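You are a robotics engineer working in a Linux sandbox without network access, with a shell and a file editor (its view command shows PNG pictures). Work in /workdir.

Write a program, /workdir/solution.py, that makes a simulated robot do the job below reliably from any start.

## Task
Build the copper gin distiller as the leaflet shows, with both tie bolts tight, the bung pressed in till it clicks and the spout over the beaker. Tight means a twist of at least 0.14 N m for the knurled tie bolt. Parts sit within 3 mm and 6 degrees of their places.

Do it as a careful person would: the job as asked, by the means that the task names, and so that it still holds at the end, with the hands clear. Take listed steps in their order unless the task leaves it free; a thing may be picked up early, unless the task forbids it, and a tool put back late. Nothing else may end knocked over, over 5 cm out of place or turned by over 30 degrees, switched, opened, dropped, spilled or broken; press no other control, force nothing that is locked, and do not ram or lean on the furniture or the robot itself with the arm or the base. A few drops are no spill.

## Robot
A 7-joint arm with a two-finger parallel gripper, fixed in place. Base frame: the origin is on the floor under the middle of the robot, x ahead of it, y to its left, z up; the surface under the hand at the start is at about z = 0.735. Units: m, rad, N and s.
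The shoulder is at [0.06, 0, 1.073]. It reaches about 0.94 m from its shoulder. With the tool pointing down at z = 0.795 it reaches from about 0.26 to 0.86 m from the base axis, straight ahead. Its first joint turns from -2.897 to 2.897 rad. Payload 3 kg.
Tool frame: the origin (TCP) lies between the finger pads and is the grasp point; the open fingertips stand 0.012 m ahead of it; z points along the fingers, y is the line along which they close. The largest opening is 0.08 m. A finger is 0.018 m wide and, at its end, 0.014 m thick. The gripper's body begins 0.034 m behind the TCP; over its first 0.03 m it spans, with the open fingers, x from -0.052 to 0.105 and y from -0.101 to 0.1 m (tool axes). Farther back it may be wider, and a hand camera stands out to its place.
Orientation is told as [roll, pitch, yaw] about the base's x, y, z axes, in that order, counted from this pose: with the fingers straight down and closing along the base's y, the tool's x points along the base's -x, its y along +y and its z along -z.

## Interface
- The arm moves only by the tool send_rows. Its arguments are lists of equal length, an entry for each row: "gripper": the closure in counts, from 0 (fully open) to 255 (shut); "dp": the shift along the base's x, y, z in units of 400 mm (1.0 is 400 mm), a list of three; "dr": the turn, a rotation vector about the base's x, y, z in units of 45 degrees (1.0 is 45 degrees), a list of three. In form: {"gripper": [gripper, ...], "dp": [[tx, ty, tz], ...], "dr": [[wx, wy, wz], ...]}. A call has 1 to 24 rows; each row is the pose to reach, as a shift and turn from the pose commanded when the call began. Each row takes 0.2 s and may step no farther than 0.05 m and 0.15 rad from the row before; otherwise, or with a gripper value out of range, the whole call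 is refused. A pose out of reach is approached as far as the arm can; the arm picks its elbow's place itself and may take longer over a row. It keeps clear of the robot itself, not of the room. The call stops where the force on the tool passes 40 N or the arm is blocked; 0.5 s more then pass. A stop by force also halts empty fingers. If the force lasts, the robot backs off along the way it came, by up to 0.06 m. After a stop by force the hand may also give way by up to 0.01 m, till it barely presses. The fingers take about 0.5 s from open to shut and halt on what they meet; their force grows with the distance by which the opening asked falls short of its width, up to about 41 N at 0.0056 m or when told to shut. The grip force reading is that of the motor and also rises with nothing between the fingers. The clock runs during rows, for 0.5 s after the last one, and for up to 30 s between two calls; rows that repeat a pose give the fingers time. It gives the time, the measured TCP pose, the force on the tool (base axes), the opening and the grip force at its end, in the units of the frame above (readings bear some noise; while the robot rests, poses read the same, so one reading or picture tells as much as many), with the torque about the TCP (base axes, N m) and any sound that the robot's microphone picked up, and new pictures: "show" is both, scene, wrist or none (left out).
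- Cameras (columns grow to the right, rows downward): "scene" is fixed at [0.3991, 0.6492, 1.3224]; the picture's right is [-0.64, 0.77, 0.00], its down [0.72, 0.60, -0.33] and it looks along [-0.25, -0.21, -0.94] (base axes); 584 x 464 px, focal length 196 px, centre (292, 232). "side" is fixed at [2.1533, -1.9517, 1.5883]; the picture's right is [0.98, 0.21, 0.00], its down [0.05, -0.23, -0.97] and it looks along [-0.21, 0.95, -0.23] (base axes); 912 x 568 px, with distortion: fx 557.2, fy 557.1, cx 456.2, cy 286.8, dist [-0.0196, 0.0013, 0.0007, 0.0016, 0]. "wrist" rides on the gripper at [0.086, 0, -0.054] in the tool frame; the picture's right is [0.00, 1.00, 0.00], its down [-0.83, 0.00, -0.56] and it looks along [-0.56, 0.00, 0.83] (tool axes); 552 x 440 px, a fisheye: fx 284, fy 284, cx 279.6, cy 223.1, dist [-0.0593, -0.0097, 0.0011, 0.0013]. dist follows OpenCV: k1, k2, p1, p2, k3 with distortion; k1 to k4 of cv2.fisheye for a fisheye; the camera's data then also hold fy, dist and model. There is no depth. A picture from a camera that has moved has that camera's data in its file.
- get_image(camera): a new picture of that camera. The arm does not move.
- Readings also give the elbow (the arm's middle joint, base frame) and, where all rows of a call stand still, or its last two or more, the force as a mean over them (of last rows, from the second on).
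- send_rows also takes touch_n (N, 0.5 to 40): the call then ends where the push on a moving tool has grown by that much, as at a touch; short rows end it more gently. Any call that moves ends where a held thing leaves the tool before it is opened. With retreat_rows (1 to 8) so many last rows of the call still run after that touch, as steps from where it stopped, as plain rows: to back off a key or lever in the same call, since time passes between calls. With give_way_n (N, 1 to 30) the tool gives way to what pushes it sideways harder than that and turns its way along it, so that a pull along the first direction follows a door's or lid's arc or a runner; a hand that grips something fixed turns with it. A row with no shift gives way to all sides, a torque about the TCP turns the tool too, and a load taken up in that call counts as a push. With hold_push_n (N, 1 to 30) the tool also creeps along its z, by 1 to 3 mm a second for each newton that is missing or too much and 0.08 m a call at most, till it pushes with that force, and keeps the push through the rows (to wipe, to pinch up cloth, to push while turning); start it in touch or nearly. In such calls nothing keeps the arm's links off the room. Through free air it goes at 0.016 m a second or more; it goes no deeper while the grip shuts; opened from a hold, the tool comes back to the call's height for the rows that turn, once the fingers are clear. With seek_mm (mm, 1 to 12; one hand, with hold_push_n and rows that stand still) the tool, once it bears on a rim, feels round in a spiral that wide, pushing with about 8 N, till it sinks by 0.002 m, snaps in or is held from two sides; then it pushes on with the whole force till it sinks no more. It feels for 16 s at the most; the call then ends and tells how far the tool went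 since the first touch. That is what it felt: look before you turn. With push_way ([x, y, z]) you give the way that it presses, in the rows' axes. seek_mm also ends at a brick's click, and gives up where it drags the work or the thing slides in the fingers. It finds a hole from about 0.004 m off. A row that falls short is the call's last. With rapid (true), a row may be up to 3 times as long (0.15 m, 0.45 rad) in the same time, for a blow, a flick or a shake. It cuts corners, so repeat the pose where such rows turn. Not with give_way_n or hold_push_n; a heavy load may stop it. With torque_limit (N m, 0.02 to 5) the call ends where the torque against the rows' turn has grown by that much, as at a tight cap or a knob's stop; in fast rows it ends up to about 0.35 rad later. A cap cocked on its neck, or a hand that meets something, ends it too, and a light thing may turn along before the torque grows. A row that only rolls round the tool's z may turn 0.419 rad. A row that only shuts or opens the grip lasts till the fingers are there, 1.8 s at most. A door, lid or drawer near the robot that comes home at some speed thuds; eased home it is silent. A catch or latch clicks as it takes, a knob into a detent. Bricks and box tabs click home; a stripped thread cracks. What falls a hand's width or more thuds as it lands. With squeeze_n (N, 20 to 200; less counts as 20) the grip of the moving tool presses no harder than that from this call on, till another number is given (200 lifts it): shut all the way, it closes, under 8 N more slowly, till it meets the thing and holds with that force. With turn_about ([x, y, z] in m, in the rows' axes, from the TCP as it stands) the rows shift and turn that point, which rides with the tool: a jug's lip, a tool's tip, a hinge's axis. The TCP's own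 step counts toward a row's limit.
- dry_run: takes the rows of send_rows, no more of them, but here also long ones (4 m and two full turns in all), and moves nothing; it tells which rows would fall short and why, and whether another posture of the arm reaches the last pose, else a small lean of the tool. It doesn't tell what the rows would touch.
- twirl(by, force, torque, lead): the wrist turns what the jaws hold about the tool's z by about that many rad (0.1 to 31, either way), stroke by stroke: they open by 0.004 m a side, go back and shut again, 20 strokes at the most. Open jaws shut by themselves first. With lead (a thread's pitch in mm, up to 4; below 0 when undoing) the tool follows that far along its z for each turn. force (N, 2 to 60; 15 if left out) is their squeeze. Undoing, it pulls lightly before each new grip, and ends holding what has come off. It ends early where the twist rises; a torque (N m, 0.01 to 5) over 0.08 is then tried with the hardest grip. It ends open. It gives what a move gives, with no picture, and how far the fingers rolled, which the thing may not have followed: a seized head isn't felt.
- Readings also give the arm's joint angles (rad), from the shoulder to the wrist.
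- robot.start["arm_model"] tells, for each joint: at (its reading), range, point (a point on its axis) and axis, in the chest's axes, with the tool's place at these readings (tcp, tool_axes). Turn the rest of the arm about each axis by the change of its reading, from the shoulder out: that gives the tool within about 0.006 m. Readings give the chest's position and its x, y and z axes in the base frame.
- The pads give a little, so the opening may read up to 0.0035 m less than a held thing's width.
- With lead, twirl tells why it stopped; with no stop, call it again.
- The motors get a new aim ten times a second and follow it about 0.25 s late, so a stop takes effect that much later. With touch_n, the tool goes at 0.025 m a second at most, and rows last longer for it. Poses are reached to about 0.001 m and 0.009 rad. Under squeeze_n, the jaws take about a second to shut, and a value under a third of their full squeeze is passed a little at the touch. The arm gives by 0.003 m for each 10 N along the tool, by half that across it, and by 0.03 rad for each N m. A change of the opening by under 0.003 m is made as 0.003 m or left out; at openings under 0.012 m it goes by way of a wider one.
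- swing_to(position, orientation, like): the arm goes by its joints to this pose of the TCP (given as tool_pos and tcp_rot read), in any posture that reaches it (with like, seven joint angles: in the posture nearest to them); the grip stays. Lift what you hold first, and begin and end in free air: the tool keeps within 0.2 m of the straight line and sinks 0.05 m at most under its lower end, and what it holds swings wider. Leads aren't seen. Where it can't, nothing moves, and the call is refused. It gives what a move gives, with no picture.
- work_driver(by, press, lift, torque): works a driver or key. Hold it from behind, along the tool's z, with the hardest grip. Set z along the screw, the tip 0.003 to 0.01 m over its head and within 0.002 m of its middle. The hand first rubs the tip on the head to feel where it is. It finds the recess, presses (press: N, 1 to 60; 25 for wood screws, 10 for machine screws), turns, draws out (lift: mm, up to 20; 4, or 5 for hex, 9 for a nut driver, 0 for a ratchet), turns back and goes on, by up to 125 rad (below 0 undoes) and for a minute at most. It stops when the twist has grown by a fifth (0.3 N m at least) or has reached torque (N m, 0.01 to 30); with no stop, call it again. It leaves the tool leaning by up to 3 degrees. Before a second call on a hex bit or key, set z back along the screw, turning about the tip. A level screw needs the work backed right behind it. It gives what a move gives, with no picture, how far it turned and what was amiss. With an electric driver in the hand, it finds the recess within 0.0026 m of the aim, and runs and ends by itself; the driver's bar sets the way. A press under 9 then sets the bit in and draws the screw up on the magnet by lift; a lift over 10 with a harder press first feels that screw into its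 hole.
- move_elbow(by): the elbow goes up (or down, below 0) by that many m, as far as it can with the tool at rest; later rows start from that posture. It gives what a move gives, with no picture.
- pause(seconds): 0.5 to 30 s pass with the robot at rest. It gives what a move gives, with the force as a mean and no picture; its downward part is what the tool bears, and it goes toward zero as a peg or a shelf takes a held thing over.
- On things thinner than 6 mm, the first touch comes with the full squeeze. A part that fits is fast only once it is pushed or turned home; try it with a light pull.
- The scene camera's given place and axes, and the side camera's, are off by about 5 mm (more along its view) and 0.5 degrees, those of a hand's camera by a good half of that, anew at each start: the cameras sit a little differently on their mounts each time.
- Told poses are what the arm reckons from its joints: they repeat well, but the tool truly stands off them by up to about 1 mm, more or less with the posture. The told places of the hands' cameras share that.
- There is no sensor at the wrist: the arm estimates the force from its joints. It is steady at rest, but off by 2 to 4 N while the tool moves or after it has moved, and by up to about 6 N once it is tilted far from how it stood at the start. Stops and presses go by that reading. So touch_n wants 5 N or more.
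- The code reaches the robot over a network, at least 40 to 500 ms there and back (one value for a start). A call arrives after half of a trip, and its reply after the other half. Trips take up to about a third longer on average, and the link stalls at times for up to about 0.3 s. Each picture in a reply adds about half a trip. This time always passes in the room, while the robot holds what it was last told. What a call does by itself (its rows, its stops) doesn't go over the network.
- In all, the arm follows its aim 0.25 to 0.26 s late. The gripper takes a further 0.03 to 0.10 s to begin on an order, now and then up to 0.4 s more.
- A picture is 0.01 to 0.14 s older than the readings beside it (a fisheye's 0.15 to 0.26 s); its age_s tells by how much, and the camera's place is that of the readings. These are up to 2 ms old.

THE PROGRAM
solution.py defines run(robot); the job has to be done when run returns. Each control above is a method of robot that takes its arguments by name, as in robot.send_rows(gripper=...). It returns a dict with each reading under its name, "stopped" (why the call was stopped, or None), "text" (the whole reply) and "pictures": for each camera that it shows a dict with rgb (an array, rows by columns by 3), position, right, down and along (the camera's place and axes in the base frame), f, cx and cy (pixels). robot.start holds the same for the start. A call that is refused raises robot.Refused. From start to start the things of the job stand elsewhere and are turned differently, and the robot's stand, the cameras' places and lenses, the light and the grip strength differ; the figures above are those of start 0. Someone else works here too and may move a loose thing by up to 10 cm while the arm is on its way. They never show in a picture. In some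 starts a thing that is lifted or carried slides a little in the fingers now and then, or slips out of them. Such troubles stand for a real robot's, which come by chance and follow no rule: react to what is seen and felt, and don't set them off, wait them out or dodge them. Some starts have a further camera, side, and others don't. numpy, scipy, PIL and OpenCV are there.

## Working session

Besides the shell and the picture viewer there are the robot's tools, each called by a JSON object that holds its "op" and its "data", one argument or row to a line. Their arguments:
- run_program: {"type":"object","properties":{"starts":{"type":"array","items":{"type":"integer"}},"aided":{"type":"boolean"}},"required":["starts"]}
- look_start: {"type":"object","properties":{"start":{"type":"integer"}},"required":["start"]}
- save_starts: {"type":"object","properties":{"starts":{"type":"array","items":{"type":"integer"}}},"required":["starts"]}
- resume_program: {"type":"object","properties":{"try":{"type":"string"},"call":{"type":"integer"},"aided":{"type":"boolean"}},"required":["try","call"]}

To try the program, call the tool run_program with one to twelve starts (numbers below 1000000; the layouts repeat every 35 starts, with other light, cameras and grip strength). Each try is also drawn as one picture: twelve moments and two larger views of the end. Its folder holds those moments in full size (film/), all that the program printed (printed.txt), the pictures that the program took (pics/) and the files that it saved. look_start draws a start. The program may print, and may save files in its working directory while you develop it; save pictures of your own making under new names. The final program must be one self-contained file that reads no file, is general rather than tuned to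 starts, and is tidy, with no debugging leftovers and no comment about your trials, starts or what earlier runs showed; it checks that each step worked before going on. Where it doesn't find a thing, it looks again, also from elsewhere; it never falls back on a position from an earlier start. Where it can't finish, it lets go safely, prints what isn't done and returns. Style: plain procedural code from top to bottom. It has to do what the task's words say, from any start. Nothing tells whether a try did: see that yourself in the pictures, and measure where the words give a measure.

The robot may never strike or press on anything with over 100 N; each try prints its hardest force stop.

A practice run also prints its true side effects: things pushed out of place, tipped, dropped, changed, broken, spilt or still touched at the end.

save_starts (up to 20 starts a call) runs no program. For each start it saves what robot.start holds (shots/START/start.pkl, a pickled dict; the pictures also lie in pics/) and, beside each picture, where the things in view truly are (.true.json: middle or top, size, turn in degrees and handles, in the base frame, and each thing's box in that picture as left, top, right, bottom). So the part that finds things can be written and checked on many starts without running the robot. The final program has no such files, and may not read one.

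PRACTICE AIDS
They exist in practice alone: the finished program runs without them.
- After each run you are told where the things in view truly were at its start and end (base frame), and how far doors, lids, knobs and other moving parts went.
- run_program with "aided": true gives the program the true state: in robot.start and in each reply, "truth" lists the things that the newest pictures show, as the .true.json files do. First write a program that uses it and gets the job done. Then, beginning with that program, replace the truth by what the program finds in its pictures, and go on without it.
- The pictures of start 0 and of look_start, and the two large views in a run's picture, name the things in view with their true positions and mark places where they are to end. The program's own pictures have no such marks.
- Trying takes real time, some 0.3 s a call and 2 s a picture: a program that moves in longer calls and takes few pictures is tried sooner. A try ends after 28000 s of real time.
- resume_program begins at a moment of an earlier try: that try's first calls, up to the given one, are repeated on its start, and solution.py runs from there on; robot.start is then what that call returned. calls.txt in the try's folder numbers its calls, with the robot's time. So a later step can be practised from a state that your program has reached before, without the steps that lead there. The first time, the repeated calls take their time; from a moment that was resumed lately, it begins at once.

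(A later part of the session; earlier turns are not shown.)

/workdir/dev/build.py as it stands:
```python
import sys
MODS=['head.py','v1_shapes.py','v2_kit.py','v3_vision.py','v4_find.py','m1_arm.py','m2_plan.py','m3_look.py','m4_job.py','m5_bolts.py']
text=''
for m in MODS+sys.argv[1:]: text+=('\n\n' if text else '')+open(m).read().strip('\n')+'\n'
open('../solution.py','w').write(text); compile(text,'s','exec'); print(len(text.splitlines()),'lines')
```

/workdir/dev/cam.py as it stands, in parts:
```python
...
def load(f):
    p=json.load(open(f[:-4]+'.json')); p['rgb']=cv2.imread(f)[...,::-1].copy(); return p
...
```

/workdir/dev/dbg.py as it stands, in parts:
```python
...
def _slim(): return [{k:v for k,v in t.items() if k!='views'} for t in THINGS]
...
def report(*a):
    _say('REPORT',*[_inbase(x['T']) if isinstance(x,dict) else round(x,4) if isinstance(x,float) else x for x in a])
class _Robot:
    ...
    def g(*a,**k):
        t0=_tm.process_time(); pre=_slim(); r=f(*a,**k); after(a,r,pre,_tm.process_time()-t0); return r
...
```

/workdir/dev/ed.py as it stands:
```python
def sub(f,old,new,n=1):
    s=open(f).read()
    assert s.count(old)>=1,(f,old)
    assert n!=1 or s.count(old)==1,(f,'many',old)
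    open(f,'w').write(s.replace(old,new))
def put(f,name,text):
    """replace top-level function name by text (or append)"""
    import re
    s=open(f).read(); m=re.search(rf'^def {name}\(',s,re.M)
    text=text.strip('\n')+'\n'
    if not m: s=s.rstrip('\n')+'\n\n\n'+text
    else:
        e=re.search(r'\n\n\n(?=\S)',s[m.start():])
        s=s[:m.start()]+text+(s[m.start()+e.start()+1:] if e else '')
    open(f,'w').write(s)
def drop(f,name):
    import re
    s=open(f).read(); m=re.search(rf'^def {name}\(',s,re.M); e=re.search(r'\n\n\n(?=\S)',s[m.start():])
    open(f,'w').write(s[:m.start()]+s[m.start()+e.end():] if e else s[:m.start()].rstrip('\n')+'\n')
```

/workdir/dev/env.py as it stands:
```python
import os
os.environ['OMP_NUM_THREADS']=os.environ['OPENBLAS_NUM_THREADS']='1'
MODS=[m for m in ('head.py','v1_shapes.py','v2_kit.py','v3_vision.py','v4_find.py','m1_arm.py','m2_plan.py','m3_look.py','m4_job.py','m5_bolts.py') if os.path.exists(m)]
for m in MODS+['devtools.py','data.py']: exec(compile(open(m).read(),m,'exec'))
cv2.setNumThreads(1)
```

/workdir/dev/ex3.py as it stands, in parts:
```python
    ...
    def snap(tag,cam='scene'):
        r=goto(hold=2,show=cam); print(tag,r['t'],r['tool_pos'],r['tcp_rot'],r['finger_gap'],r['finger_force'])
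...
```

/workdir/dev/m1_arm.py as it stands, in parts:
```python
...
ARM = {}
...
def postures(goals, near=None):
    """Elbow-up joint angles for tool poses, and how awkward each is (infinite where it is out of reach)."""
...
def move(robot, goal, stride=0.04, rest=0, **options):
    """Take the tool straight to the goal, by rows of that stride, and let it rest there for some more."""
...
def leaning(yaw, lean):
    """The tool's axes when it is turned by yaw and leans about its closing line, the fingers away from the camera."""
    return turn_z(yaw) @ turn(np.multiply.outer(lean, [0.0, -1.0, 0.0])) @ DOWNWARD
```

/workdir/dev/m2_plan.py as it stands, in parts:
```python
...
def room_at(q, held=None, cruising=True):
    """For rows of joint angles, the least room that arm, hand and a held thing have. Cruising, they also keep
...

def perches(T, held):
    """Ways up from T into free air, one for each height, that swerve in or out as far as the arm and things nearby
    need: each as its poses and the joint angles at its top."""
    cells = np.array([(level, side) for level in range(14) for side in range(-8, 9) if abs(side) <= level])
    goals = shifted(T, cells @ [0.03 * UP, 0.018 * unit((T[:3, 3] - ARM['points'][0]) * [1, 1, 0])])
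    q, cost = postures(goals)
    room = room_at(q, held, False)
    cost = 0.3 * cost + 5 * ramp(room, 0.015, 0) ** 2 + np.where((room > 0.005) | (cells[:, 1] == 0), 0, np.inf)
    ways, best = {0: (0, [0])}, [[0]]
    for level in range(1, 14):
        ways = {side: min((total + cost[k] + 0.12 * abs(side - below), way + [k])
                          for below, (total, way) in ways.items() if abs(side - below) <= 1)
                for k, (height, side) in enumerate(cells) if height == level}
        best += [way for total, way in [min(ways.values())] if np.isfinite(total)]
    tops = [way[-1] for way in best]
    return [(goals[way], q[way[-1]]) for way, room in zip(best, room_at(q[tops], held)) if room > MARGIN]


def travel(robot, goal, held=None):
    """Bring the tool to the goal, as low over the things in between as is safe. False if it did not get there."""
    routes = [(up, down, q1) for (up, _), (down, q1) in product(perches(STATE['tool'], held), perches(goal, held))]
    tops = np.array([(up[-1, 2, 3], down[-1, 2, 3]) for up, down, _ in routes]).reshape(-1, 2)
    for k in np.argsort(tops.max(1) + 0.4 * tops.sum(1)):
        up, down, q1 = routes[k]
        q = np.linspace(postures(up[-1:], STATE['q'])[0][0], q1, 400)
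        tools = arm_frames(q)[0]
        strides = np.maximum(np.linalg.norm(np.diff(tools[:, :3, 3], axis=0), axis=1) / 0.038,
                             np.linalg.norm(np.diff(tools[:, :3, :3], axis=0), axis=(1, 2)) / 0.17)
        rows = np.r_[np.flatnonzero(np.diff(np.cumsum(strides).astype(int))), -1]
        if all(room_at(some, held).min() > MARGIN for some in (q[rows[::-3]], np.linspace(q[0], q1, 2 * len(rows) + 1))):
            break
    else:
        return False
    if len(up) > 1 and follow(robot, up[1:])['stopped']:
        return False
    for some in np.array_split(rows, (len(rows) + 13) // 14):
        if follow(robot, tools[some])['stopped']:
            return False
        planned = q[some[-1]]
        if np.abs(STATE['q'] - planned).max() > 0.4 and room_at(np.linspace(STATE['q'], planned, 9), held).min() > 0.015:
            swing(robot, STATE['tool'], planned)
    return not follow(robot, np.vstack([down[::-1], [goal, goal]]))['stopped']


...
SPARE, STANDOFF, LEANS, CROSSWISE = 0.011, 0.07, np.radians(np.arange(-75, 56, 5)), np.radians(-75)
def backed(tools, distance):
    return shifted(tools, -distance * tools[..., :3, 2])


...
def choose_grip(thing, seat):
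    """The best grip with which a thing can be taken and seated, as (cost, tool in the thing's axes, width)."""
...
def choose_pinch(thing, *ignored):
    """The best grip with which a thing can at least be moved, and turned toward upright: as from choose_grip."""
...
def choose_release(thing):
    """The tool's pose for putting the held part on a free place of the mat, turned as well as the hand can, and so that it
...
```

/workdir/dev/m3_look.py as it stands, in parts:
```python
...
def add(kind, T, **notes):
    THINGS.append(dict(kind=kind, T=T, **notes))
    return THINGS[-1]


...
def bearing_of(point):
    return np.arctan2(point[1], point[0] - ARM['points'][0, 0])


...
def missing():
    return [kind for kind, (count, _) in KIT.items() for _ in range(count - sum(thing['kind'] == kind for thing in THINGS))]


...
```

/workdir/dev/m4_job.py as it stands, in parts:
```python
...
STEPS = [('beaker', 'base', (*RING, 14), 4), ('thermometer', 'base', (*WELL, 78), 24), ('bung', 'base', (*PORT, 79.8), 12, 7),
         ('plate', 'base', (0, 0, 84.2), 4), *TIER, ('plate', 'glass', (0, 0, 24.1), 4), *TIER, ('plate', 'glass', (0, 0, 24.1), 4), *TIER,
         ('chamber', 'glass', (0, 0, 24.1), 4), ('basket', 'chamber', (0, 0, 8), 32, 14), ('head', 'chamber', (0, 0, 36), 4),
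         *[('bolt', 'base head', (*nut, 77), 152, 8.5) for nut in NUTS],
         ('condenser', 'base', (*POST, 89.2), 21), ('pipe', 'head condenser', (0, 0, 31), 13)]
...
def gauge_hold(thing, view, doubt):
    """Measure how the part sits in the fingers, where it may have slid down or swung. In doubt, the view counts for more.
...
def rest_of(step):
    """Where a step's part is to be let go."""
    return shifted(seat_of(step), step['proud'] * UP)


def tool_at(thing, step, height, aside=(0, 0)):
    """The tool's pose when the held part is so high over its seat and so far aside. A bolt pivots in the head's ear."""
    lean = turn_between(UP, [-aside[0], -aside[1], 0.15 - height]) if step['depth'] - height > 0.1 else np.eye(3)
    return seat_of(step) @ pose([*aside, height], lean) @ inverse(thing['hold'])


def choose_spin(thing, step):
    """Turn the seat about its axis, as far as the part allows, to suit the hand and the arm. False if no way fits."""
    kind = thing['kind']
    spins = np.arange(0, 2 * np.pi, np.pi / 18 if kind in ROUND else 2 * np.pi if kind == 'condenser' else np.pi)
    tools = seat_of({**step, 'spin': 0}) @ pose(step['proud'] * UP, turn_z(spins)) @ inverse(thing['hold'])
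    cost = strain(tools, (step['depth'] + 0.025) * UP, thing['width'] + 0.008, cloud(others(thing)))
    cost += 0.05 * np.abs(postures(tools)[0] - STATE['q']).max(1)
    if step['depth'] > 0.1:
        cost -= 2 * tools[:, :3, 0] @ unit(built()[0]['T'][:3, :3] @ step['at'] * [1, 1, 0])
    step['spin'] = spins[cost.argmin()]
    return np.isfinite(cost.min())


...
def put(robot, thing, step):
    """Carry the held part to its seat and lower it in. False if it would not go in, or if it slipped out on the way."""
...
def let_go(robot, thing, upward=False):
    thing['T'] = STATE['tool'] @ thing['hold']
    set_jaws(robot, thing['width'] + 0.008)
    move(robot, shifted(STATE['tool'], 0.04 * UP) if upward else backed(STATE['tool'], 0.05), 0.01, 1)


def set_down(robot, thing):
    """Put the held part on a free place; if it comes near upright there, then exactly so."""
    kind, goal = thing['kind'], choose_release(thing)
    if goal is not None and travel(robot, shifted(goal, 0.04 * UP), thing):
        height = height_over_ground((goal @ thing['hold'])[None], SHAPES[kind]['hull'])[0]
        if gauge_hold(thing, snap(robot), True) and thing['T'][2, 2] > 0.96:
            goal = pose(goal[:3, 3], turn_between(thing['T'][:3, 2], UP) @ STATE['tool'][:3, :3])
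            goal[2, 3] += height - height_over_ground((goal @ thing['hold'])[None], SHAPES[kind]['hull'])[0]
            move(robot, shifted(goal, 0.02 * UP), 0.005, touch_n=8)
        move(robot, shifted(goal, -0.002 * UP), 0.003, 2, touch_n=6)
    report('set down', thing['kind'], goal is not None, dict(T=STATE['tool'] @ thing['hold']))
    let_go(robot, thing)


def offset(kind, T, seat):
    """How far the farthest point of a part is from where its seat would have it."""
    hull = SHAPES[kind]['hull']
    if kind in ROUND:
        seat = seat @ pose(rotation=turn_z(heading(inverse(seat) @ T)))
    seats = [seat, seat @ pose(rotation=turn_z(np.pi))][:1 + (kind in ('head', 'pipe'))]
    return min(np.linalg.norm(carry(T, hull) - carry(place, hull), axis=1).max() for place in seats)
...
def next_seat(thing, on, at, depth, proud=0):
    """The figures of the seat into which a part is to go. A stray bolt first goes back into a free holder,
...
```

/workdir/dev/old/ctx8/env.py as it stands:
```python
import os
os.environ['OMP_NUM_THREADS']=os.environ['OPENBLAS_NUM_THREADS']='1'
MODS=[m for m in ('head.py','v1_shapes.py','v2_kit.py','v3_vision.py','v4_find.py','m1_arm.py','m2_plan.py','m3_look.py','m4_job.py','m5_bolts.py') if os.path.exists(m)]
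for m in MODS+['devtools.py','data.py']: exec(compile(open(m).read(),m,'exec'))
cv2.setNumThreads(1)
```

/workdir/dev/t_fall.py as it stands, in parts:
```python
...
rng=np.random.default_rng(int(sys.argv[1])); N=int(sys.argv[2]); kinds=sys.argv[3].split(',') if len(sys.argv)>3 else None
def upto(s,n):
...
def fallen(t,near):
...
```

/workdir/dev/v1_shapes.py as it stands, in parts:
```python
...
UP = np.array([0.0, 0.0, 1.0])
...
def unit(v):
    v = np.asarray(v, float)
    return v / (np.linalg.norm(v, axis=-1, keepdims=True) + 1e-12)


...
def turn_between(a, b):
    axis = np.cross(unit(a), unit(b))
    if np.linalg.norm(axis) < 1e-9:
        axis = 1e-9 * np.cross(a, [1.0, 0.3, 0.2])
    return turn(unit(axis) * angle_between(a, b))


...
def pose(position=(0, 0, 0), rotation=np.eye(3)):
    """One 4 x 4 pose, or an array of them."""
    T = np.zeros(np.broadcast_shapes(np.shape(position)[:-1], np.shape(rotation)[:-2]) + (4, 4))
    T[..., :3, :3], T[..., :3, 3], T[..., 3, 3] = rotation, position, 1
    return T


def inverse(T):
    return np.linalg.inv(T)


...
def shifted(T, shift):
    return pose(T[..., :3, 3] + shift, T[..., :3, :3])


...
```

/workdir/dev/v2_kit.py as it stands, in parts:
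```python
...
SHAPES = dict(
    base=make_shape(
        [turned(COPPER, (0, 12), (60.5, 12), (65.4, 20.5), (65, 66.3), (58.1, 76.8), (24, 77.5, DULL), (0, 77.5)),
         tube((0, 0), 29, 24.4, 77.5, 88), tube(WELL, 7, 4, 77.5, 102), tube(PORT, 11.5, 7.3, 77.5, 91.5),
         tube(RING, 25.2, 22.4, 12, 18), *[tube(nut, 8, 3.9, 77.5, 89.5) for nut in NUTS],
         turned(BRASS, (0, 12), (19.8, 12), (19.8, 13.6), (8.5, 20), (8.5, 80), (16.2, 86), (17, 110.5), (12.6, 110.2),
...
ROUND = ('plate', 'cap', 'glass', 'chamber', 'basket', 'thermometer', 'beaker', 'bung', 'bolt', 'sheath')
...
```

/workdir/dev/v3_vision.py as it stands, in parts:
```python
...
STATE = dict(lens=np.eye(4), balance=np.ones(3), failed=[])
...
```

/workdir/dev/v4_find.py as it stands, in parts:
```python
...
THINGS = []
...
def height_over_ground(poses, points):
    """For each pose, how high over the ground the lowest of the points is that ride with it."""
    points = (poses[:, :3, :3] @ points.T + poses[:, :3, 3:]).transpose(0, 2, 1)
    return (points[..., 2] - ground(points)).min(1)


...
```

```bash
sleep 120; cat /tmp/s2.txt /tmp/s9.txt; for s in 2 9; do grep -E "LOST|DONE|FAILED|set down|pick_out|PINCH" /tmp/sim$s/log.txt | cut -d']' -f2 | cut -c1-50 | tr '\n' ';' | sed 's/REPORT//g'; echo; echo; done
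```

```text
Not done: basket, head, bolt, bolt, condenser, pipe.
ended 475 calls 295 s
  LOST beaker [181.9, -241.4, 56.0; pick_out True 18s; DONE beaker; DONE thermometer;  LOST bung [-39.8, 26.9, 116.8; pick_out True 38s; PINCH bung 6.9 w26 0.5s [0.7, 10.2, 12.8;  set down bung True [2.2, -160.3, 11.4; pick_out True 35s; DONE bung; DONE plate; DONE cap; DONE glass; DONE plate; DONE cap; DONE glass; DONE plate; DONE cap; DONE glass; DONE chamber;  LOST basket [30.2, -54.2, 258.4; pick_out True 31s; pick_out False 0s; pick_out False 0s; pick_out False 0s; pick_out False 0s; FAILED basket;

 DONE beaker; DONE thermometer; DONE bung;  LOST plate [-29.5, -7.3, 145.2; pick_out True 36s; PINCH plate 6.3 w58 2.4s [5.7, 5.8, 1.7;  set down plate True [110.2, -165.2, 25.5; pick_out True 35s; PINCH plate 7.4 w58 2.1s [-2.5, 2.2, 5.0;  set down plate True [115.3, -169.8, 40.8; pick_out True 31s; DONE plate; DONE cap;  LOST glass [-38.2, 5.2, 148.0; pick_out True 24s; PINCH glass 5.4 w28 4.8s [-4.4, 27.3, 14.1;  set down glass True [-216.0, -55.7, 28.1; pick_out True 23s;  LOST glass [-72.2, -5.6, 147.7; pick_out True 23s; DONE glass; DONE plate; DONE cap; DONE glass; DONE plate;  LOST cap [0.1, 0.0, 199.5; pick_out True 26s; DONE cap;  LOST glass [-302.0, 53.0, 90.6; pick_out True 22s;  LOST glass [-61.3, 34.5, 195.9; pick_out True 23s;  LOST glass [-221.5, -27.2, 55.2; pick_out True 21s; DONE glass; DONE chamber; DONE basket; DONE head; DONE bolt; TAKE FAILED; pick_out True 32s; DONE bolt; DONE fasten;  LOST condenser [368.2, -170.5, 144.6;
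```

```bash
grep -A40 "LOST basket" /tmp/sim2/log.txt | cut -c1-260 | head -30; grep -B6 -A3 "TAKE FAILED" /tmp/sim9/log.txt | cut -c1-200; tail -5 /tmp/sim9/log.txt | cut -c1-200
```

```text
[422 0s] REPORT LOST basket [30.2, -54.2, 258.4] tilt 1.7
[436 0s] REPORT found basket 0.7043 [10.0, -155.3, 23.1] tilt 89.4 0.7023 [2.8, -130.4, 23.4] tilt 90.5 0.6951 [10.4, -155.1, 23.1] tilt 89.4 0.3152 [4.7, -138.9, 32.0] tilt 160.0
[451 0s] REPORT inspect basket 0.8471 [10.0, -155.5, 23.0] tilt 89.4 0.842 [10.0, -155.6, 22.9] tilt 89.6 0.8303 [10.1, -155.6, 22.9] tilt 89.7 0.7519 [3.0, -130.8, 23.1] tilt 90.2
[451 0s] pick_out True 31s
[451 0s] GRIP basket 6.2 lean -90 w44 0.7s
[457 0s] confirm basket True 0.81 d [-0.2, -0.4, -0.2] [10.1, -156.0, 23.0] tilt 90.6
[459 0s]    send_rows {'touch_n': 8} F [0, 0, 0] M [0, 0, 0] gap 0.054901960784313725   
[460 0s] confirm basket True 0.78 d [0.1, 0.0, -0.4] [10.1, -155.9, 22.7] tilt 90.8
[461 0s]    send_rows {'squeeze_n': 30} F [0, 0, 0] M [0, 0, 0] gap 0.04404964979454842   
[467 0s] hold basket 0.67 d [0.3, 0.0, -0.1] rot [-0.0, 0.2, 0.0]
[467 0s] still d [0.0, 0.0, -0.0] chamber [-0.1, -0.1, 184.3] tilt 0.0
[468 0s]    send_rows {'touch_n': 8} F [0, 0, 0] M [0, 0, 0] gap 0.04404964979454842   
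[469 0s] hold basket 0.76 d [-0.0, -0.0, 0.0] rot [0.0, 0.0, -0.0]
[469 0s] still d [0.0, 0.0, -0.0] chamber [-0.1, -0.1, 184.3] tilt 0.0
[470 0s]    send_rows {'touch_n': 8} F [0, 0, 0] M [0, 0, 0] gap 0.04404964979454842   
[471 0s]    send_rows {'touch_n': 6} F [0, 0, 0] M [0, 0, 0] gap 0.04404964979454842   
[471 0s] REPORT basket short 0.0125 False
[474 0s] REPORT basket placed 0.0 [-0.1, -0.1, 192.3] tilt 0.0 free 0.3964 [-3.4, 4.9, 189.4] tilt 3.5 0.0 0.0085
[474 0s] NOT SEATED
[474 0s] travel False 0.2s
[474 0s] travel False 0.3s
[474 0s] travel False 0.2s
[474 0s] travel False 0.2s
[474 0s] travel False 0.2s
[474 0s] travel False 0.2s
[474 0s] travel False 0.2s
[474 0s] travel False 0.3s
[474 0s] travel False 0.3s
[474 0s] REPORT found basket
[474 0s] pick_out False 0s
[794 0s] grip bolt 0.0 lean 0 w22 1.1s
[800 0s] confirm bolt True 0.68 d [0.1, 0.2, 0.7] [400.7, 49.8, 0.4] tilt 1.4
[802 0s]    send_rows {'touch_n': 8} F [0, 0, 0] M [0, 0, 0] gap 0.03294117647058824   
[803 0s] confirm bolt True 0.63 d [-0.0, -0.0, -0.2] [400.7, 49.8, 0.2] tilt 1.4
[804 0s]    send_rows {'squeeze_n': 30} F [0, 0, 0] M [0, 0, 0] gap 0.02239152151237067   
[805 0s]    send_rows {} F [0, 0, 0] M [0, 0, 0] gap 0   the held thing left the tool
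[807 0s] TAKE FAILED
[820 0s] REPORT found bolt 0.6779 [400.1, 50.0, 0.4] tilt 0.0 0.6757 [400.6, 49.7, 0.4] tilt 0.2 0.6753 [400.0, 50.4, 0.4] tilt 0.1 0.3851 [418.3, 37.1, 1.4] tilt 8.2
[833 0s] REPORT inspect bolt 0.6841 [400.1, 50.2, 0.4] tilt 0.0 0.68 [400.1, 50.1, 0.4] tilt 0.0 0.2942 [422.1, 78.6, 0.2] tilt 11.6 0.0319 [436.9, 34.4, 47.5] tilt 105.3
[833 0s] pick_out True 32s
[1099 0s]    send_rows {'squeeze_n': 30} F [0, 0, 0] M [0, 0, 0] gap 0.020987506992390076   
[1102 0s]    send_rows {} F [0, 0, 0] M [0, 0, 0] gap 0   the held thing left the tool
[1102 0s] travel False 0.9s
[1103 0s] REPORT LOST condenser [368.2, -170.5, 144.6] tilt 1.5
[1118 0s] REPORT found condenser 0.6498 [375.0, -158.2, -0.1] tilt 0.1 0.6494 [375.2, -158.2, -0.1] tilt 0.1 0.6491 [375.1, -158.2, -0.1] tilt 0.1
```

```bash
cd /workdir/dev; cat /tmp/s9.txt; tail -32 /tmp/sim9/log.txt | grep -E "pick_out|DONE"; cat > /tmp/snip.py <<'E'
_tv=travel
def travel(robot,goal,held=None):
    r=_tv(robot,goal,held)
    if not r and _N[0]>470:
        _pk.dump(dict(things=_slim(),state=dict(STATE),arm=ARM,goal=goal),open('/tmp/stuck.pkl','wb')); sys.exit()
    return r
E
python sim.py 022_start2 2 0.25 3 "$(cat /tmp/snip.py)"; cat > tmp.py <<'E'
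exec(open('env.py').read())
d=pickle.load(open('/tmp/stuck.pkl','rb')); THINGS[:]=d['things']; STATE.update(d['state']); ARM.update(d['arm'])
T=STATE['tool']; print(T.round(3),STATE['q'].round(2),ARM['limits'].round(2).T); print(postures(T[None]),postures(T[None],STATE['q']))
print(len(perches(T,None)),len(perches(d['goal'],None)))
cells = np.array([(level, side) for level in range(6) for side in range(-8, 9) if abs(side) <= level])
goals = shifted(T, cells @ [0.03 * UP, 0.018 * unit((T[:3, 3] - ARM['points'][0]) * [1, 1, 0])]); q,c=postures(goals); r=room_at(q,None,False)
for l in range(6): print(c[cells[:,0]==l].round(1),(r[cells[:,0]==l]*1000).round())
E
python tmp.py
```

```text
[1090 0s] DONE fasten
[[-0.006  0.343 -0.939  0.399]
 [-0.002 -0.939 -0.343  0.489]
 [-1.    -0.     0.006  0.978]
 [ 0.     0.     0.     1.   ]] [ 0.43  1.59  1.29  0.5   0.02  2.52 -1.84] [[-2.86 -1.73 -2.86  0.1  -2.86 -0.58 -3.65]
 [ 2.86  1.73  2.86  3.04  2.86  3.12  2.08]]
(array([[ 0.63727986,  1.59680644,  0.62749328,  0.15510089,  0.60146674,  2.69382137, -1.92388187]]), array([inf])) (array([[ 0.4331063 ,  1.59663558,  1.30383636,  0.50459428,  0.00571857,  2.5186031 , -1.83442676]]), array([inf]))
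0 14
[inf] [1.]
[inf inf inf] [31. 25. 22.]
[0.2 inf inf inf inf] [38. 49. 51. 46. 43.]
[0.2 0.3 inf inf inf inf inf] [23. 37. 49. 52. 54. 54. 58.]
[0.2 0.2 0.3 inf inf inf inf inf inf] [27. 33. 44. 54. 55. 55. 54. 61. 63.]
[0.2 0.2 0.3 0.4 inf inf inf inf inf inf inf] [54. 55. 59. 66. 72. 70. 74. 75. 75. 76. 76.]
```

```bash
cd /workdir/dev; cat /tmp/s9.txt; grep -E "pick_out|DONE" /tmp/sim9/log.txt | tail -6
```

```text
The still is built.
ended 1216 calls 855 s
[871 0s] DONE bolt
[1090 0s] DONE fasten
[1131 0s] pick_out True 192s
[1151 0s] DONE condenser
[1192 0s] pick_out True 51s
[1215 0s] DONE pipe
```

```bash
cd /workdir/dev; cat > e1.py <<'E'
from ed import *
sub('m2_plan.py','''    q, cost = postures(goals)
    room = room_at(q, held, False)
''','''    q, cost = postures(goals)
    cost = np.where(np.isinf(cost[0] + cost) & (cells[:, 0] < 4) & (T is STATE['tool']), np.minimum(cost, 30), cost)
    room = room_at(q, held, False)
''')
E
python e1.py; python - <<'E'
import re
s=open('/workdir/dev/m2_plan.py').read()
s=s.replace("""    cost = np.where(np.isinf(cost[0] + cost) & (cells[:, 0] < 4) & (T is STATE['tool']), np.minimum(cost, 30), cost)
""","""    reached = np.isfinite(cost)
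    cost[~reached & (cells[:, 0] <= leeway)] = 30
""").replace("def perches(T, held):","def perches(T, held, leeway=0):").replace("""need: each as its poses and the joint angles at its top.\"\"\"""","""need: each as its poses and the joint angles at its top. So many of the first steps may be beyond the usual postures.\"\"\"""").replace("[min(ways.values())] if np.isfinite(total)]","[min(ways.values())] if np.isfinite(total) and reached[way[-1]]]").replace("product(perches(STATE['tool'], held), perches(goal, held))]","product(ups, perches(goal, held))]").replace("""    routes = [(up, down, q1)""","""    ups = perches(STATE['tool'], held) or perches(STATE['tool'], held, 4)
    routes = [(up, down, q1)""")
open('/workdir/dev/m2_plan.py','w').write(s)
E
sed -i 's/len(perches(T,None)),/len(perches(T,None,4)),/' tmp.py; python tmp.py | sed -n 8,9p;  python build.py dbg.py; python sim.py 022_start2 2 0.25 3
```

```text
[inf] [1.]
[inf inf inf] [31. 25. 22.]
1741 lines
Still running in the background as job /tmp/bash_jobs.1000/1f7671696639 (pid 4507).
```

```bash
grep -E "LOST|DONE|FAILED|set down|pick_out|PINCH|travel F" /tmp/sim2/log.txt | cut -d']' -f2 | cut -c1-40 | tr '\n' ';' | sed 's/REPORT//g' | cut -c300-; sleep 100; cat /tmp/bash_jobs.1000/1f7671696639/stdout
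```

```text
ap; DONE glass; DONE plate; DONE cap; DONE glass; DONE plate; DONE cap; DONE glass; DONE chamber; travel False 1.1s;  LOST basket [30.2, -54.2, 258.4; pick_out True 29s; pick_out True 25s; pick_out True 26s; travel False 1.4s;  LOST basket [-83.1, -46.0, 199.2; pick_out True 28s; PINCH basket 7.8 w44 7.3s [-0.2, -1.9, ;  set down basket True [-300.0, -1; pick_out True 24s; PINCH basket 7.2 w44 12.8s [-1.5, -3.7,;  set down basket True [-300.0, -1; pick_out True 24s; PINCH basket 7.5 w44 12.6s [-0.9, -3.0,; travel False 0.5s;  set down basket True [-291.8, -1; pick_out True 19s; PINCH basket 7.4 w44 12.5s [-2.1, -3.4,; TAKE FAILED; pick_out True 26s; PINCH basket 7.6 w44 14.2s [0.8, -3.9, ;  set down basket True [-300.2, -1;
[inf] [1.]
[inf inf inf] [31. 25. 22.]
1741 lines
```

```bash
grep -A400 "LOST basket \[-83" /tmp/sim2/log.txt | grep -E "PINCH|set down|inspect|GRIP|grip|travel F|TAKE" | cut -c1-110
```

```text
[594 0s] REPORT inspect basket 0.7791 [-136.5, -13.4, 27.0] tilt 179.4 0.7771 [-136.7, -13.4, 27.0] tilt 179.3
[594 0s] GRIP basket inf lean 170 w44 1.3s
[594 0s] PINCH basket 7.8 w44 7.3s [-0.2, -1.9, -0.4] 25
[615 0s] REPORT set down basket True [-300.0, -147.2, 32.9] tilt 94.0
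[642 0s] REPORT inspect basket 0.8228 [-299.6, -160.2, 27.0] tilt 179.3 0.8161 [-299.9, -160.4, 27.1] tilt 179
[642 0s] GRIP basket inf lean 170 w44 1.3s
[642 0s] PINCH basket 7.2 w44 12.8s [-1.5, -3.7, -0.4] 25
[662 0s] REPORT set down basket True [-300.0, -147.2, 30.0] tilt 94.2
[689 0s] REPORT inspect basket 0.9093 [-299.9, -160.2, 26.6] tilt 179.8 0.9073 [-299.9, -160.2, 26.6] tilt 179
[689 0s] GRIP basket inf lean 170 w44 1.3s
[689 0s] PINCH basket 7.5 w44 12.6s [-0.9, -3.0, 4.0] 25
[704 0s] travel False 0.5s
[704 0s] REPORT set down basket True [-291.8, -159.4, 78.3] tilt 152.0
[732 0s] REPORT inspect basket 0.8187 [-285.6, -160.5, 27.1] tilt 179.5 0.8163 [-285.6, -160.6, 27.1] tilt 179
[732 0s] GRIP basket inf lean 170 w44 1.4s
[732 0s] PINCH basket 7.4 w44 12.5s [-2.1, -3.4, -0.4] 25
[746 0s] TAKE FAILED
[773 0s] REPORT inspect basket 0.8164 [-285.5, -160.5, 27.1] tilt 179.5 0.8115 [-285.4, -160.4, 27.1] tilt 179
[773 0s] GRIP basket inf lean 170 w44 1.5s
[773 0s] PINCH basket 7.6 w44 14.2s [0.8, -3.9, -0.4] 25
[792 0s] REPORT set down basket True [-300.2, -147.1, 30.2] tilt 93.5
[819 0s] REPORT inspect basket 0.9068 [-300.0, -160.2, 26.6] tilt 179.8 0.9056 [-299.9, -160.2, 26.6] tilt 179
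[819 0s] GRIP basket inf lean 170 w44 1.4s
[819 0s] PINCH basket 7.8 w44 13.0s [-2.5, 3.1, -0.4] 25
[830 0s] travel False 0.7s
[830 0s] REPORT set down basket True [-299.9, -160.3, 111.6] tilt 179.9
[857 0s] REPORT inspect basket 0.8236 [-299.8, -160.2, 27.1] tilt 179.4 0.8226 [-299.8, -160.3, 27.0] tilt 179
[857 0s] GRIP basket inf lean 170 w44 1.5s
[857 0s] PINCH basket 7.6 w44 13.7s [0.8, -3.9, -0.4] 25
[876 0s] REPORT set down basket True [-300.1, -147.2, 30.0] tilt 94.4
```

```bash
kill -- -$(cat /tmp/bash_jobs.1000/1f7671696639/pid) 2>/dev/null; cd /workdir/dev; cat > t_trav.py <<'E'
"""random fallen parts: does travel find a way to the grip and on to the release/seat?"""
exec(open('t_fall.py').read().split("if __name__=='__main__':\n  res")[0])
def follow(robot,path,**k): return dict(stopped=None)
def swing(*a): return True
def at(T,gap): STATE.update(tool=T,q=postures(T[None])[0][0],gap=gap)
def why(tag,goal,held):
    if travel(None,goal,held): return ''
    a,b=perches(STATE['tool'],held,4),perches(goal,held); _k=len(os.listdir('/tmp/tv')); pickle.dump(dict(things=list(THINGS),state=dict(STATE),arm=ARM,goal=goal,held=held),open(f'/tmp/tv/{_k}.pkl','wb'))
    return f' #{_k} {tag}:{len(a)}/{len(b)} z{STATE["tool"][2,2]:.1f}/{goal[2,2]:.1f} r{np.linalg.norm(STATE["tool"][:2,3]):.2f}/{np.linalg.norm(goal[:2,3]):.2f}'
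os.makedirs('/tmp/tv',exist_ok=True)
for _ in range(N):
    s=int(rng.integers(35)); n=rng.choice([i for i,x in enumerate(STEPS) if not kinds or x[0] in kinds]); t,step,seat=upto(s,n); lie=fallen(t,True); line=''
    for k in missing(): add(k,pose([3,3,0]))
    if t['kind']=='bolt': step.update(next_seat(t,*STEPS[n][1:])); seat=rest_of(step)
    home=pose(STATE['mat'][:3,3]*[.8,.8,1]+0.36*UP,leaning(bearing_of(STATE['mat'][:3,3]),-0.2)); at(home,0.06)
    c,G,w=choose_grip(t,seat); direct=np.isfinite(c)
    if not direct: c,G,w=choose_pinch(t)
    if not np.isfinite(c): print('N',end='',flush=True); continue
    STATE['gap']=w+SPARE; line+=why('to',backed(t['T']@G,STANDOFF),None); t.update(hold=inverse(G),width=w); at(shifted(t['T']@G,0.025*UP),w)
    if direct:
        if not choose_spin(t,step): print('S',end=''); continue
        line+=why('seat',tool_at(t,step,step['depth']+0.025),t); g=tool_at(t,step,step['proud'])
    else: g=choose_release(t); line+=why('rel',shifted(g,0.04*UP),t)
    t['T']=g@t['hold']; at(shifted(g,0.04*UP) if direct and g[2,2]<-0.7 else backed(g,0.05),w+0.008); line+=why('away',home,None)
    print(f" {s} {t['kind'][:4]} {lie[0]}{line} | " if line else '.' if direct else ',',end='',flush=True)
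E
rm -rf /tmp/tv; mkdir /tmp/tv; (python t_trav.py 1 60 > /tmp/a.txt 2>&1 & python t_trav.py 2 60 > /tmp/b.txt 2>&1; wait; cat /tmp/a.txt; echo; cat /tmp/b.txt)
```

```text
Still running in the background as job /tmp/bash_jobs.1000/7228217b6bcf (pid 4572).
```

```bash
sleep 45; cat /tmp/a.txt; echo; cat /tmp/b.txt
```

```text
...,...,,,.,,,,,..,.,,...,..,..,..,,...,.N.,..,.,. 16 ther 180 #0 rel:13/14 z-1.0/-0.3 r0.34/0.59 | .....,,,.
.,,..S....,.,,,N.,,,...,..N..,,.,,,.,.,...,,,,,.,S,S.,...,..
```

```bash
cd /workdir/dev; cat > e1.py <<'E'
from ed import *
put('m4_job.py','set_down','''
def set_down(robot, thing):
    """Put the held part on a free place; if it comes near upright there, then exactly so."""
    hull = SHAPES[thing['kind']]['hull']
    for _ in range(4):
        goal = choose_release(thing)
        if goal is None or STATE['gap'] < 0.002:
            break
        if travel(robot, shifted(goal, 0.04 * UP), thing):
            height = height_over_ground((goal @ thing['hold'])[None], hull)[0]
            if gauge_hold(thing, snap(robot), True) and thing['T'][2, 2] > 0.96:
                goal = pose(goal[:3, 3], turn_between(thing['T'][:3, 2], UP) @ STATE['tool'][:3, :3])
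                goal[2, 3] += height - height_over_ground((goal @ thing['hold'])[None], hull)[0]
                move(robot, shifted(goal, 0.02 * UP), 0.005, touch_n=8)
            move(robot, shifted(goal, -0.002 * UP), 0.003, 2, touch_n=6)
            break
        STATE['failed'].append(goal)
    report('set down', thing['kind'], goal is not None, dict(T=STATE['tool'] @ thing['hold']))
    let_go(robot, thing)
''')
sub('m4_job.py',"np.pi / 18 if kind in ROUND","np.pi / 36 if kind in ROUND")
E
python e1.py; python build.py dbg.py; timeout 560 python sim.py 022_start9 9 0.06 4; grep -E "LOST|FAILED|set down|pick_out|PINCH|travel F" /tmp/sim9/log.txt | cut -c1-60
```

```text
1747 lines
The still is built.
ended 671 calls 174 s
```

{"op": "run_program", "data": {
  "starts": [12,14,15,16,17,18],
  "aided": true
}}

```text
start 12: the program ran to its end; ended at 2873 s after 1199 calls; force stops 0; side effects: none; picture: runs/023_start12/film.png
truly, at the start (base frame, m): bubble plate middle [0.632, 0.349, 0.76], turned -47.0 degrees; bubble cap middle [0.51, 0.472, 0.752], turned 66.0 degrees; sight glass middle [0.569, 0.528, 0.758], turned -3.0 degrees; bubble plate middle [0.472, 0.344, 0.756], turned 86.0 degrees; bubble cap middle [0.613, 0.435, 0.752], turned 72.0 degrees; sight glass middle [0.355, 0.393, 0.758], turned -129.0 degrees; bubble plate middle [0.397, 0.043, 0.756], turned 107.0 degrees; bubble cap middle [0.428, 0.415, 0.752], turned -90.0 degrees; sight glass middle [0.428, 0.495, 0.758], turned -90.0 degrees; botanical chamber middle [0.608, -0.045, 0.764], turned -90.0 degrees; botanical basket middle [0.442, 0.212, 0.757], turned 43.0 degrees; distiller head middle [0.578, -0.135, 0.766], turned -90.0 degrees; condenser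 middle [0.547, -0.344, 0.822], turned 43.0 degrees; swan neck pipe middle [0.448, -0.115, 0.773], turned -90.0 degrees; dial thermometer middle [0.571, -0.205, 0.762], turned 117.0 degrees; receiving beaker middle [0.42, 0.12, 0.771], turned -156.0 degrees
truly, at the end (base frame, m): bubble plate middle [0.574, 0.191, 0.873], turned -55.0 degrees; sight glass middle [0.573, 0.19, 0.851], turned -48.0 degrees; bubble plate middle [0.573, 0.19, 0.84], turned 72.0 degrees; sight glass middle [0.573, 0.191, 0.917], turned 174.0 degrees; bubble plate middle [0.574, 0.191, 0.906], turned 131.0 degrees; sight glass middle [0.573, 0.191, 0.884], turned -115.0 degrees; botanical chamber middle [0.573, 0.191, 0.947], turned -76.0 degrees; botanical basket middle [0.573, 0.192, 0.947], turned -27.0 degrees; distiller head middle [0.573, 0.191, 0.985], turned -90.0 degrees; condenser middle [0.56, 0.065, 0.92], turned -86.0 degrees; swan neck pipe middle [0.572, 0.128, 1.022], turned -91.0 degrees; dial thermometer middle [0.546, 0.23, 0.84], turned -168.0 degrees; receiving beaker middle [0.519, 0.065, 0.785], turned -11.0 degrees; knurled tie bolt middle [0.619, 0.19, 0.907], turned 130.0 degrees; knurled tie bolt middle [0.527, 0.191, 0.907], turned -75.0 degrees; filler bung middle [0.6, 0.23, 0.836], turned 4.0 degrees
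The still is built.

start 14: the program ran to its end; ended at 1817 s after 779 calls; force stops 0; side effects: none; picture: runs/023_start14/film.png
truly, at the start (base frame, m): bubble plate middle [0.32, 0.68, 0.756], turned 73.0 degrees; bubble cap middle [0.068, 0.742, 0.752], turned 69.0 degrees; sight glass middle [0.186, 0.745, 0.758], turned -45.0 degrees; bubble plate middle [0.309, 0.325, 0.756], turned -109.0 degrees; bubble cap middle [0.23, 0.644, 0.752], turned -51.0 degrees; sight glass middle [0.161, 0.596, 0.758], turned -46.0 degrees; bubble plate middle [0.19, 0.385, 0.756], turned 36.0 degrees; bubble cap middle [0.115, 0.561, 0.752], turned -45.0 degrees; sight glass middle [0.059, 0.617, 0.758], turned -45.0 degrees; botanical chamber middle [0.568, 0.363, 0.764], turned -45.0 degrees; botanical basket middle [0.501, 0.303, 0.757], turned -45.0 degrees; distiller head middle [0.672, 0.323, 0.766], turned -36.0 degrees; condenser middle [0.555, 0.055, 0.831], turned -117.0 degrees; swan neck pipe middle [0.504, 0.2, 0.773], turned -45.0 degrees; dial thermometer middle [0.57, 0.272, 0.762], turned -56.0 degrees; receiving beaker middle [0.387, 0.226, 0.771], turned 37.0 degrees
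truly, at the end (base frame, m): bubble plate middle [0.377, 0.505, 0.906], turned 34.0 degrees; sight glass middle [0.377, 0.505, 0.851], turned -120.0 degrees; bubble plate middle [0.378, 0.504, 0.84], turned -138.0 degrees; sight glass middle [0.377, 0.505, 0.917], turned -85.0 degrees; bubble plate middle [0.377, 0.505, 0.873], turned -19.0 degrees; sight glass middle [0.377, 0.505, 0.884], turned -46.0 degrees; botanical chamber middle [0.376, 0.505, 0.947], turned -30.0 degrees; botanical basket middle [0.376, 0.504, 0.947], turned -10.0 degrees; distiller head middle [0.377, 0.505, 0.985], turned 135.0 degrees; condenser middle [0.457, 0.408, 0.92], turned -44.0 degrees; swan neck pipe middle [0.42, 0.461, 1.022], turned -45.0 degrees; dial thermometer middle [0.33, 0.514, 0.84], turned -22.0 degrees; receiving beaker middle [0.428, 0.379, 0.785], turned 177.0 degrees; knurled tie bolt middle [0.41, 0.537, 0.907], turned -121.0 degrees; knurled tie bolt middle [0.345, 0.472, 0.907], turned 70.0 degrees; filler bung middle [0.368, 0.552, 0.836], turned -151.0 degrees
The still is built.

start 15: the program ran to its end; ended at 2025 s after 850 calls; force stops 0; side effects: none; picture: runs/023_start15/film.png
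truly, at the start (base frame, m): bubble plate middle [0.299, 0.631, 0.763], turned -45.0 degrees; bubble cap middle [0.149, 0.798, 0.752], turned 37.0 degrees; sight glass middle [0.223, 0.663, 0.758], turned -142.0 degrees; bubble plate middle [0.238, 0.346, 0.756], turned 11.0 degrees; bubble cap middle [0.132, 0.675, 0.752], turned 90.0 degrees; sight glass middle [0.063, 0.723, 0.758], turned -40.0 degrees; bubble plate middle [0.122, 0.416, 0.756], turned 109.0 degrees; bubble cap middle [0.115, 0.561, 0.752], turned -45.0 degrees; sight glass middle [0.059, 0.617, 0.758], turned -45.0 degrees; botanical chamber middle [0.568, 0.363, 0.764], turned -45.0 degrees; botanical basket middle [0.355, 0.252, 0.757], turned 20.0 degrees; distiller head middle [0.617, 0.286, 0.766], turned 143.0 degrees; condenser middle [0.586, 0.063, 0.831], turned -96.0 degrees; swan neck pipe middle [0.504, 0.2, 0.773], turned -45.0 degrees; dial thermometer middle [0.482, 0.091, 0.762], turned -82.0 degrees; receiving beaker middle [0.398, 0.2, 0.771], turned -45.0 degrees
truly, at the end (base frame, m): bubble plate middle [0.377, 0.505, 0.906], turned -56.0 degrees; sight glass middle [0.377, 0.504, 0.851], turned 158.0 degrees; bubble plate middle [0.378, 0.503, 0.84], turned -2.0 degrees; sight glass middle [0.377, 0.504, 0.917], turned -82.0 degrees; bubble plate middle [0.378, 0.504, 0.873], turned 110.0 degrees; sight glass middle [0.377, 0.504, 0.884], turned -107.0 degrees; botanical chamber middle [0.376, 0.504, 0.947], turned -33.0 degrees; botanical basket middle [0.375, 0.505, 0.947], turned 47.0 degrees; distiller head middle [0.377, 0.504, 0.985], turned 134.0 degrees; condenser middle [0.457, 0.406, 0.92], turned -45.0 degrees; swan neck pipe middle [0.421, 0.459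, 1.022], turned -46.0 degrees; dial thermometer middle [0.331, 0.513, 0.84], turned -32.0 degrees; receiving beaker middle [0.429, 0.379, 0.785], turned -151.0 degrees; knurled tie bolt middle [0.41, 0.536, 0.906], turned 132.0 degrees; knurled tie bolt middle [0.345, 0.471, 0.907], turned 125.0 degrees; filler bung middle [0.369, 0.551, 0.836], turned 86.0 degrees
The still is built.

start 16: the program ran to its end; ended at 1431 s after 650 calls; force stops 0; side effects: none; picture: runs/023_start16/film.png
truly, at the start (base frame, m): bubble plate middle [0.565, 0.335, 0.754], turned 7.0 degrees; bubble cap middle [0.361, 0.357, 0.752], turned 50.0 degrees; sight glass middle [0.493, 0.465, 0.758], turned 171.0 degrees; bubble plate middle [0.233, 0.351, 0.756], turned 44.0 degrees; bubble cap middle [0.458, 0.533, 0.752], turned 92.0 degrees; sight glass middle [0.466, 0.351, 0.758], turned -77.0 degrees; bubble plate middle [0.287, 0.105, 0.756], turned -75.0 degrees; bubble cap middle [0.328, 0.415, 0.752], turned -90.0 degrees; sight glass middle [0.328, 0.495, 0.758], turned -90.0 degrees; botanical chamber middle [0.508, -0.045, 0.764], turned -90.0 degrees; botanical basket middle [0.418, -0.04, 0.757], turned -90.0 degrees; distiller head middle [0.447, -0.359, 0.757], turned 77.0 degrees; condenser middle [0.416, -0.217, 0.831], turned 101.0 degrees; swan neck pipe middle [0.348, -0.115, 0.773], turned -90.0 degrees; dial thermometer middle [0.274, -0.092, 0.762], turned -150.0 degrees; receiving beaker middle [0.289, 0.006, 0.771], turned 86.0 degrees
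truly, at the end (base frame, m): bubble plate middle [0.473, 0.191, 0.873], turned 29.0 degrees; bubble cap middle [0.472, 0.191, 0.915], turned 0.0 degrees; sight glass middle [0.473, 0.191, 0.851], turned 136.0 degrees; bubble plate middle [0.473, 0.19, 0.84], turned 24.0 degrees; bubble cap middle [0.473, 0.191, 0.849], turned 108.0 degrees; sight glass middle [0.473, 0.191, 0.917], turned -92.0 degrees; bubble plate middle [0.473, 0.191, 0.906], turned -81.0 degrees; bubble cap middle [0.472, 0.191, 0.882], turned -95.0 degrees; sight glass middle [0.473, 0.191, 0.884], turned -95.0 degrees; botanical chamber middle [0.473, 0.191, 0.947], turned -55.0 degrees; botanical basket middle [0.473, 0.189, 0.947], turned -129.0 degrees; distiller head middle [0.447, -0.359, 0.757], turned 77.0 degrees; condenser middle [0.417, -0.217, 0.831], turned 101.0 degrees; swan neck pipe middle [0.348, -0.115, 0.773], turned -90.0 degrees; dial thermometer middle [0.446, 0.23, 0.84], turned 40.0 degrees; receiving beaker middle [0.42, 0.065, 0.785], turned -64.0 degrees
Not done: basket, head, bolt, bolt, condenser, pipe.

start 17: the program ran to its end; ended at 637 s after 270 calls; force stops 0; side effects: none; picture: runs/023_start17/film.png
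truly, at the start (base frame, m): bubble plate middle [0.348, 0.663, 0.754], turned 121.0 degrees; bubble cap middle [0.146, 0.598, 0.752], turned -34.0 degrees; sight glass middle [0.176, 0.747, 0.758], turned -101.0 degrees; bubble plate middle [0.251, 0.37, 0.756], turned -4.0 degrees; bubble cap middle [0.236, 0.685, 0.752], turned -156.0 degrees; sight glass middle [0.122, 0.681, 0.758], turned -45.0 degrees; bubble plate middle [0.332, 0.285, 0.756], turned -123.0 degrees; bubble cap middle [0.115, 0.561, 0.752], turned -45.0 degrees; sight glass middle [0.059, 0.617, 0.758], turned -45.0 degrees; botanical chamber middle [0.598, 0.387, 0.764], turned -51.0 degrees; botanical basket middle [0.501, 0.303, 0.757], turned -45.0 degrees; distiller head middle [0.61, 0.278, 0.766], turned -45.0 degrees; condenser middle [0.525, 0.109, 0.831], turned -152.0 degrees; swan neck pipe middle [0.504, 0.2, 0.773], turned -45.0 degrees; dial thermometer middle [0.458, 0.088, 0.762], turned 62.0 degrees; receiving beaker middle [0.394, 0.234, 0.771], turned -70.0 degrees
truly, at the end (base frame, m): bubble plate middle [0.348, 0.663, 0.754], turned 121.0 degrees; bubble cap middle [0.146, 0.598, 0.752], turned -34.0 degrees; sight glass middle [0.176, 0.747, 0.758], turned -101.0 degrees; bubble plate middle [0.251, 0.37, 0.756], turned -4.0 degrees; bubble cap middle [0.236, 0.685, 0.752], turned -156.0 degrees; sight glass middle [0.122, 0.681, 0.758], turned -45.0 degrees; bubble plate middle [0.332, 0.285, 0.756], turned -123.0 degrees; bubble cap middle [0.115, 0.561, 0.752], turned -45.0 degrees; sight glass middle [0.059, 0.617, 0.758], turned -45.0 degrees; botanical chamber middle [0.598, 0.387, 0.764], turned -51.0 degrees; botanical basket middle [0.501, 0.303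, 0.757], turned -45.0 degrees; distiller head middle [0.61, 0.278, 0.766], turned -45.0 degrees; condenser middle [0.525, 0.109, 0.831], turned -152.0 degrees; swan neck pipe middle [0.504, 0.2, 0.773], turned -45.0 degrees; dial thermometer middle [0.458, 0.088, 0.762], turned 62.0 degrees; receiving beaker middle [0.429, 0.379, 0.785], turned 85.0 degrees
Not done: thermometer, bung, plate, cap, glass, plate, cap, glass, plate, cap, glass, chamber, basket, head, bolt, bolt, condenser, pipe.

start 18: the program ran to its end; ended at 2016 s after 802 calls; force stops 0; side effects: none; picture: runs/023_start18/film.png
truly, at the start (base frame, m): bubble plate middle [0.565, 0.293, 0.763], turned -138.0 degrees; bubble cap middle [0.541, 0.364, 0.752], turned -118.0 degrees; sight glass middle [0.558, 0.445, 0.758], turned -90.0 degrees; bubble plate middle [0.269, 0.366, 0.753], turned 153.0 degrees; bubble cap middle [0.532, 0.516, 0.752], turned 121.0 degrees; sight glass middle [0.464, 0.509, 0.758], turned 50.0 degrees; bubble plate middle [0.37, 0.24, 0.76], turned -126.0 degrees; bubble cap middle [0.378, 0.365, 0.752], turned -90.0 degrees; sight glass middle [0.378, 0.445, 0.758], turned -90.0 degrees; botanical chamber middle [0.558, -0.095, 0.764], turned -90.0 degrees; botanical basket middle [0.345, 0.134, 0.757], turned 175.0 degrees; distiller head middle [0.528, -0.185, 0.766], turned -90.0 degrees; condenser middle [0.411, -0.324, 0.831], turned 3.0 degrees; swan neck pipe middle [0.398, -0.165, 0.773], turned -90.0 degrees; dial thermometer middle [0.312, -0.124, 0.762], turned -107.0 degrees; receiving beaker middle [0.334, -0.006, 0.771], turned 62.0 degrees
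truly, at the end (base frame, m): bubble plate middle [0.524, 0.14, 0.84], turned 172.0 degrees; sight glass middle [0.524, 0.14, 0.851], turned -169.0 degrees; bubble plate middle [0.524, 0.141, 0.906], turned 146.0 degrees; sight glass middle [0.523, 0.141, 0.917], turned -23.0 degrees; bubble plate middle [0.523, 0.141, 0.873], turned -173.0 degrees; sight glass middle [0.524, 0.141, 0.884], turned -159.0 degrees; botanical chamber middle [0.524, 0.141, 0.947], turned -29.0 degrees; botanical basket middle [0.523, 0.142, 0.947], turned 121.0 degrees; distiller head middle [0.524, 0.141, 0.985], turned -90.0 degrees; condenser middle [0.514, 0.015, 0.92], turned -93.0 degrees; swan neck pipe middle [0.525, 0.078, 1.022], turned -89.0 degrees; dial thermometer middle [0.497, 0.18, 0.84], turned -82.0 degrees; receiving beaker middle [0.474, 0.015, 0.785], turned -112.0 degrees; knurled tie bolt middle [0.478, 0.14, 0.907], turned -75.0 degrees; knurled tie bolt middle [0.57, 0.141, 0.906], turned -42.0 degrees; filler bung middle [0.551, 0.18, 0.837], turned 92.0 degrees
The still is built.
```

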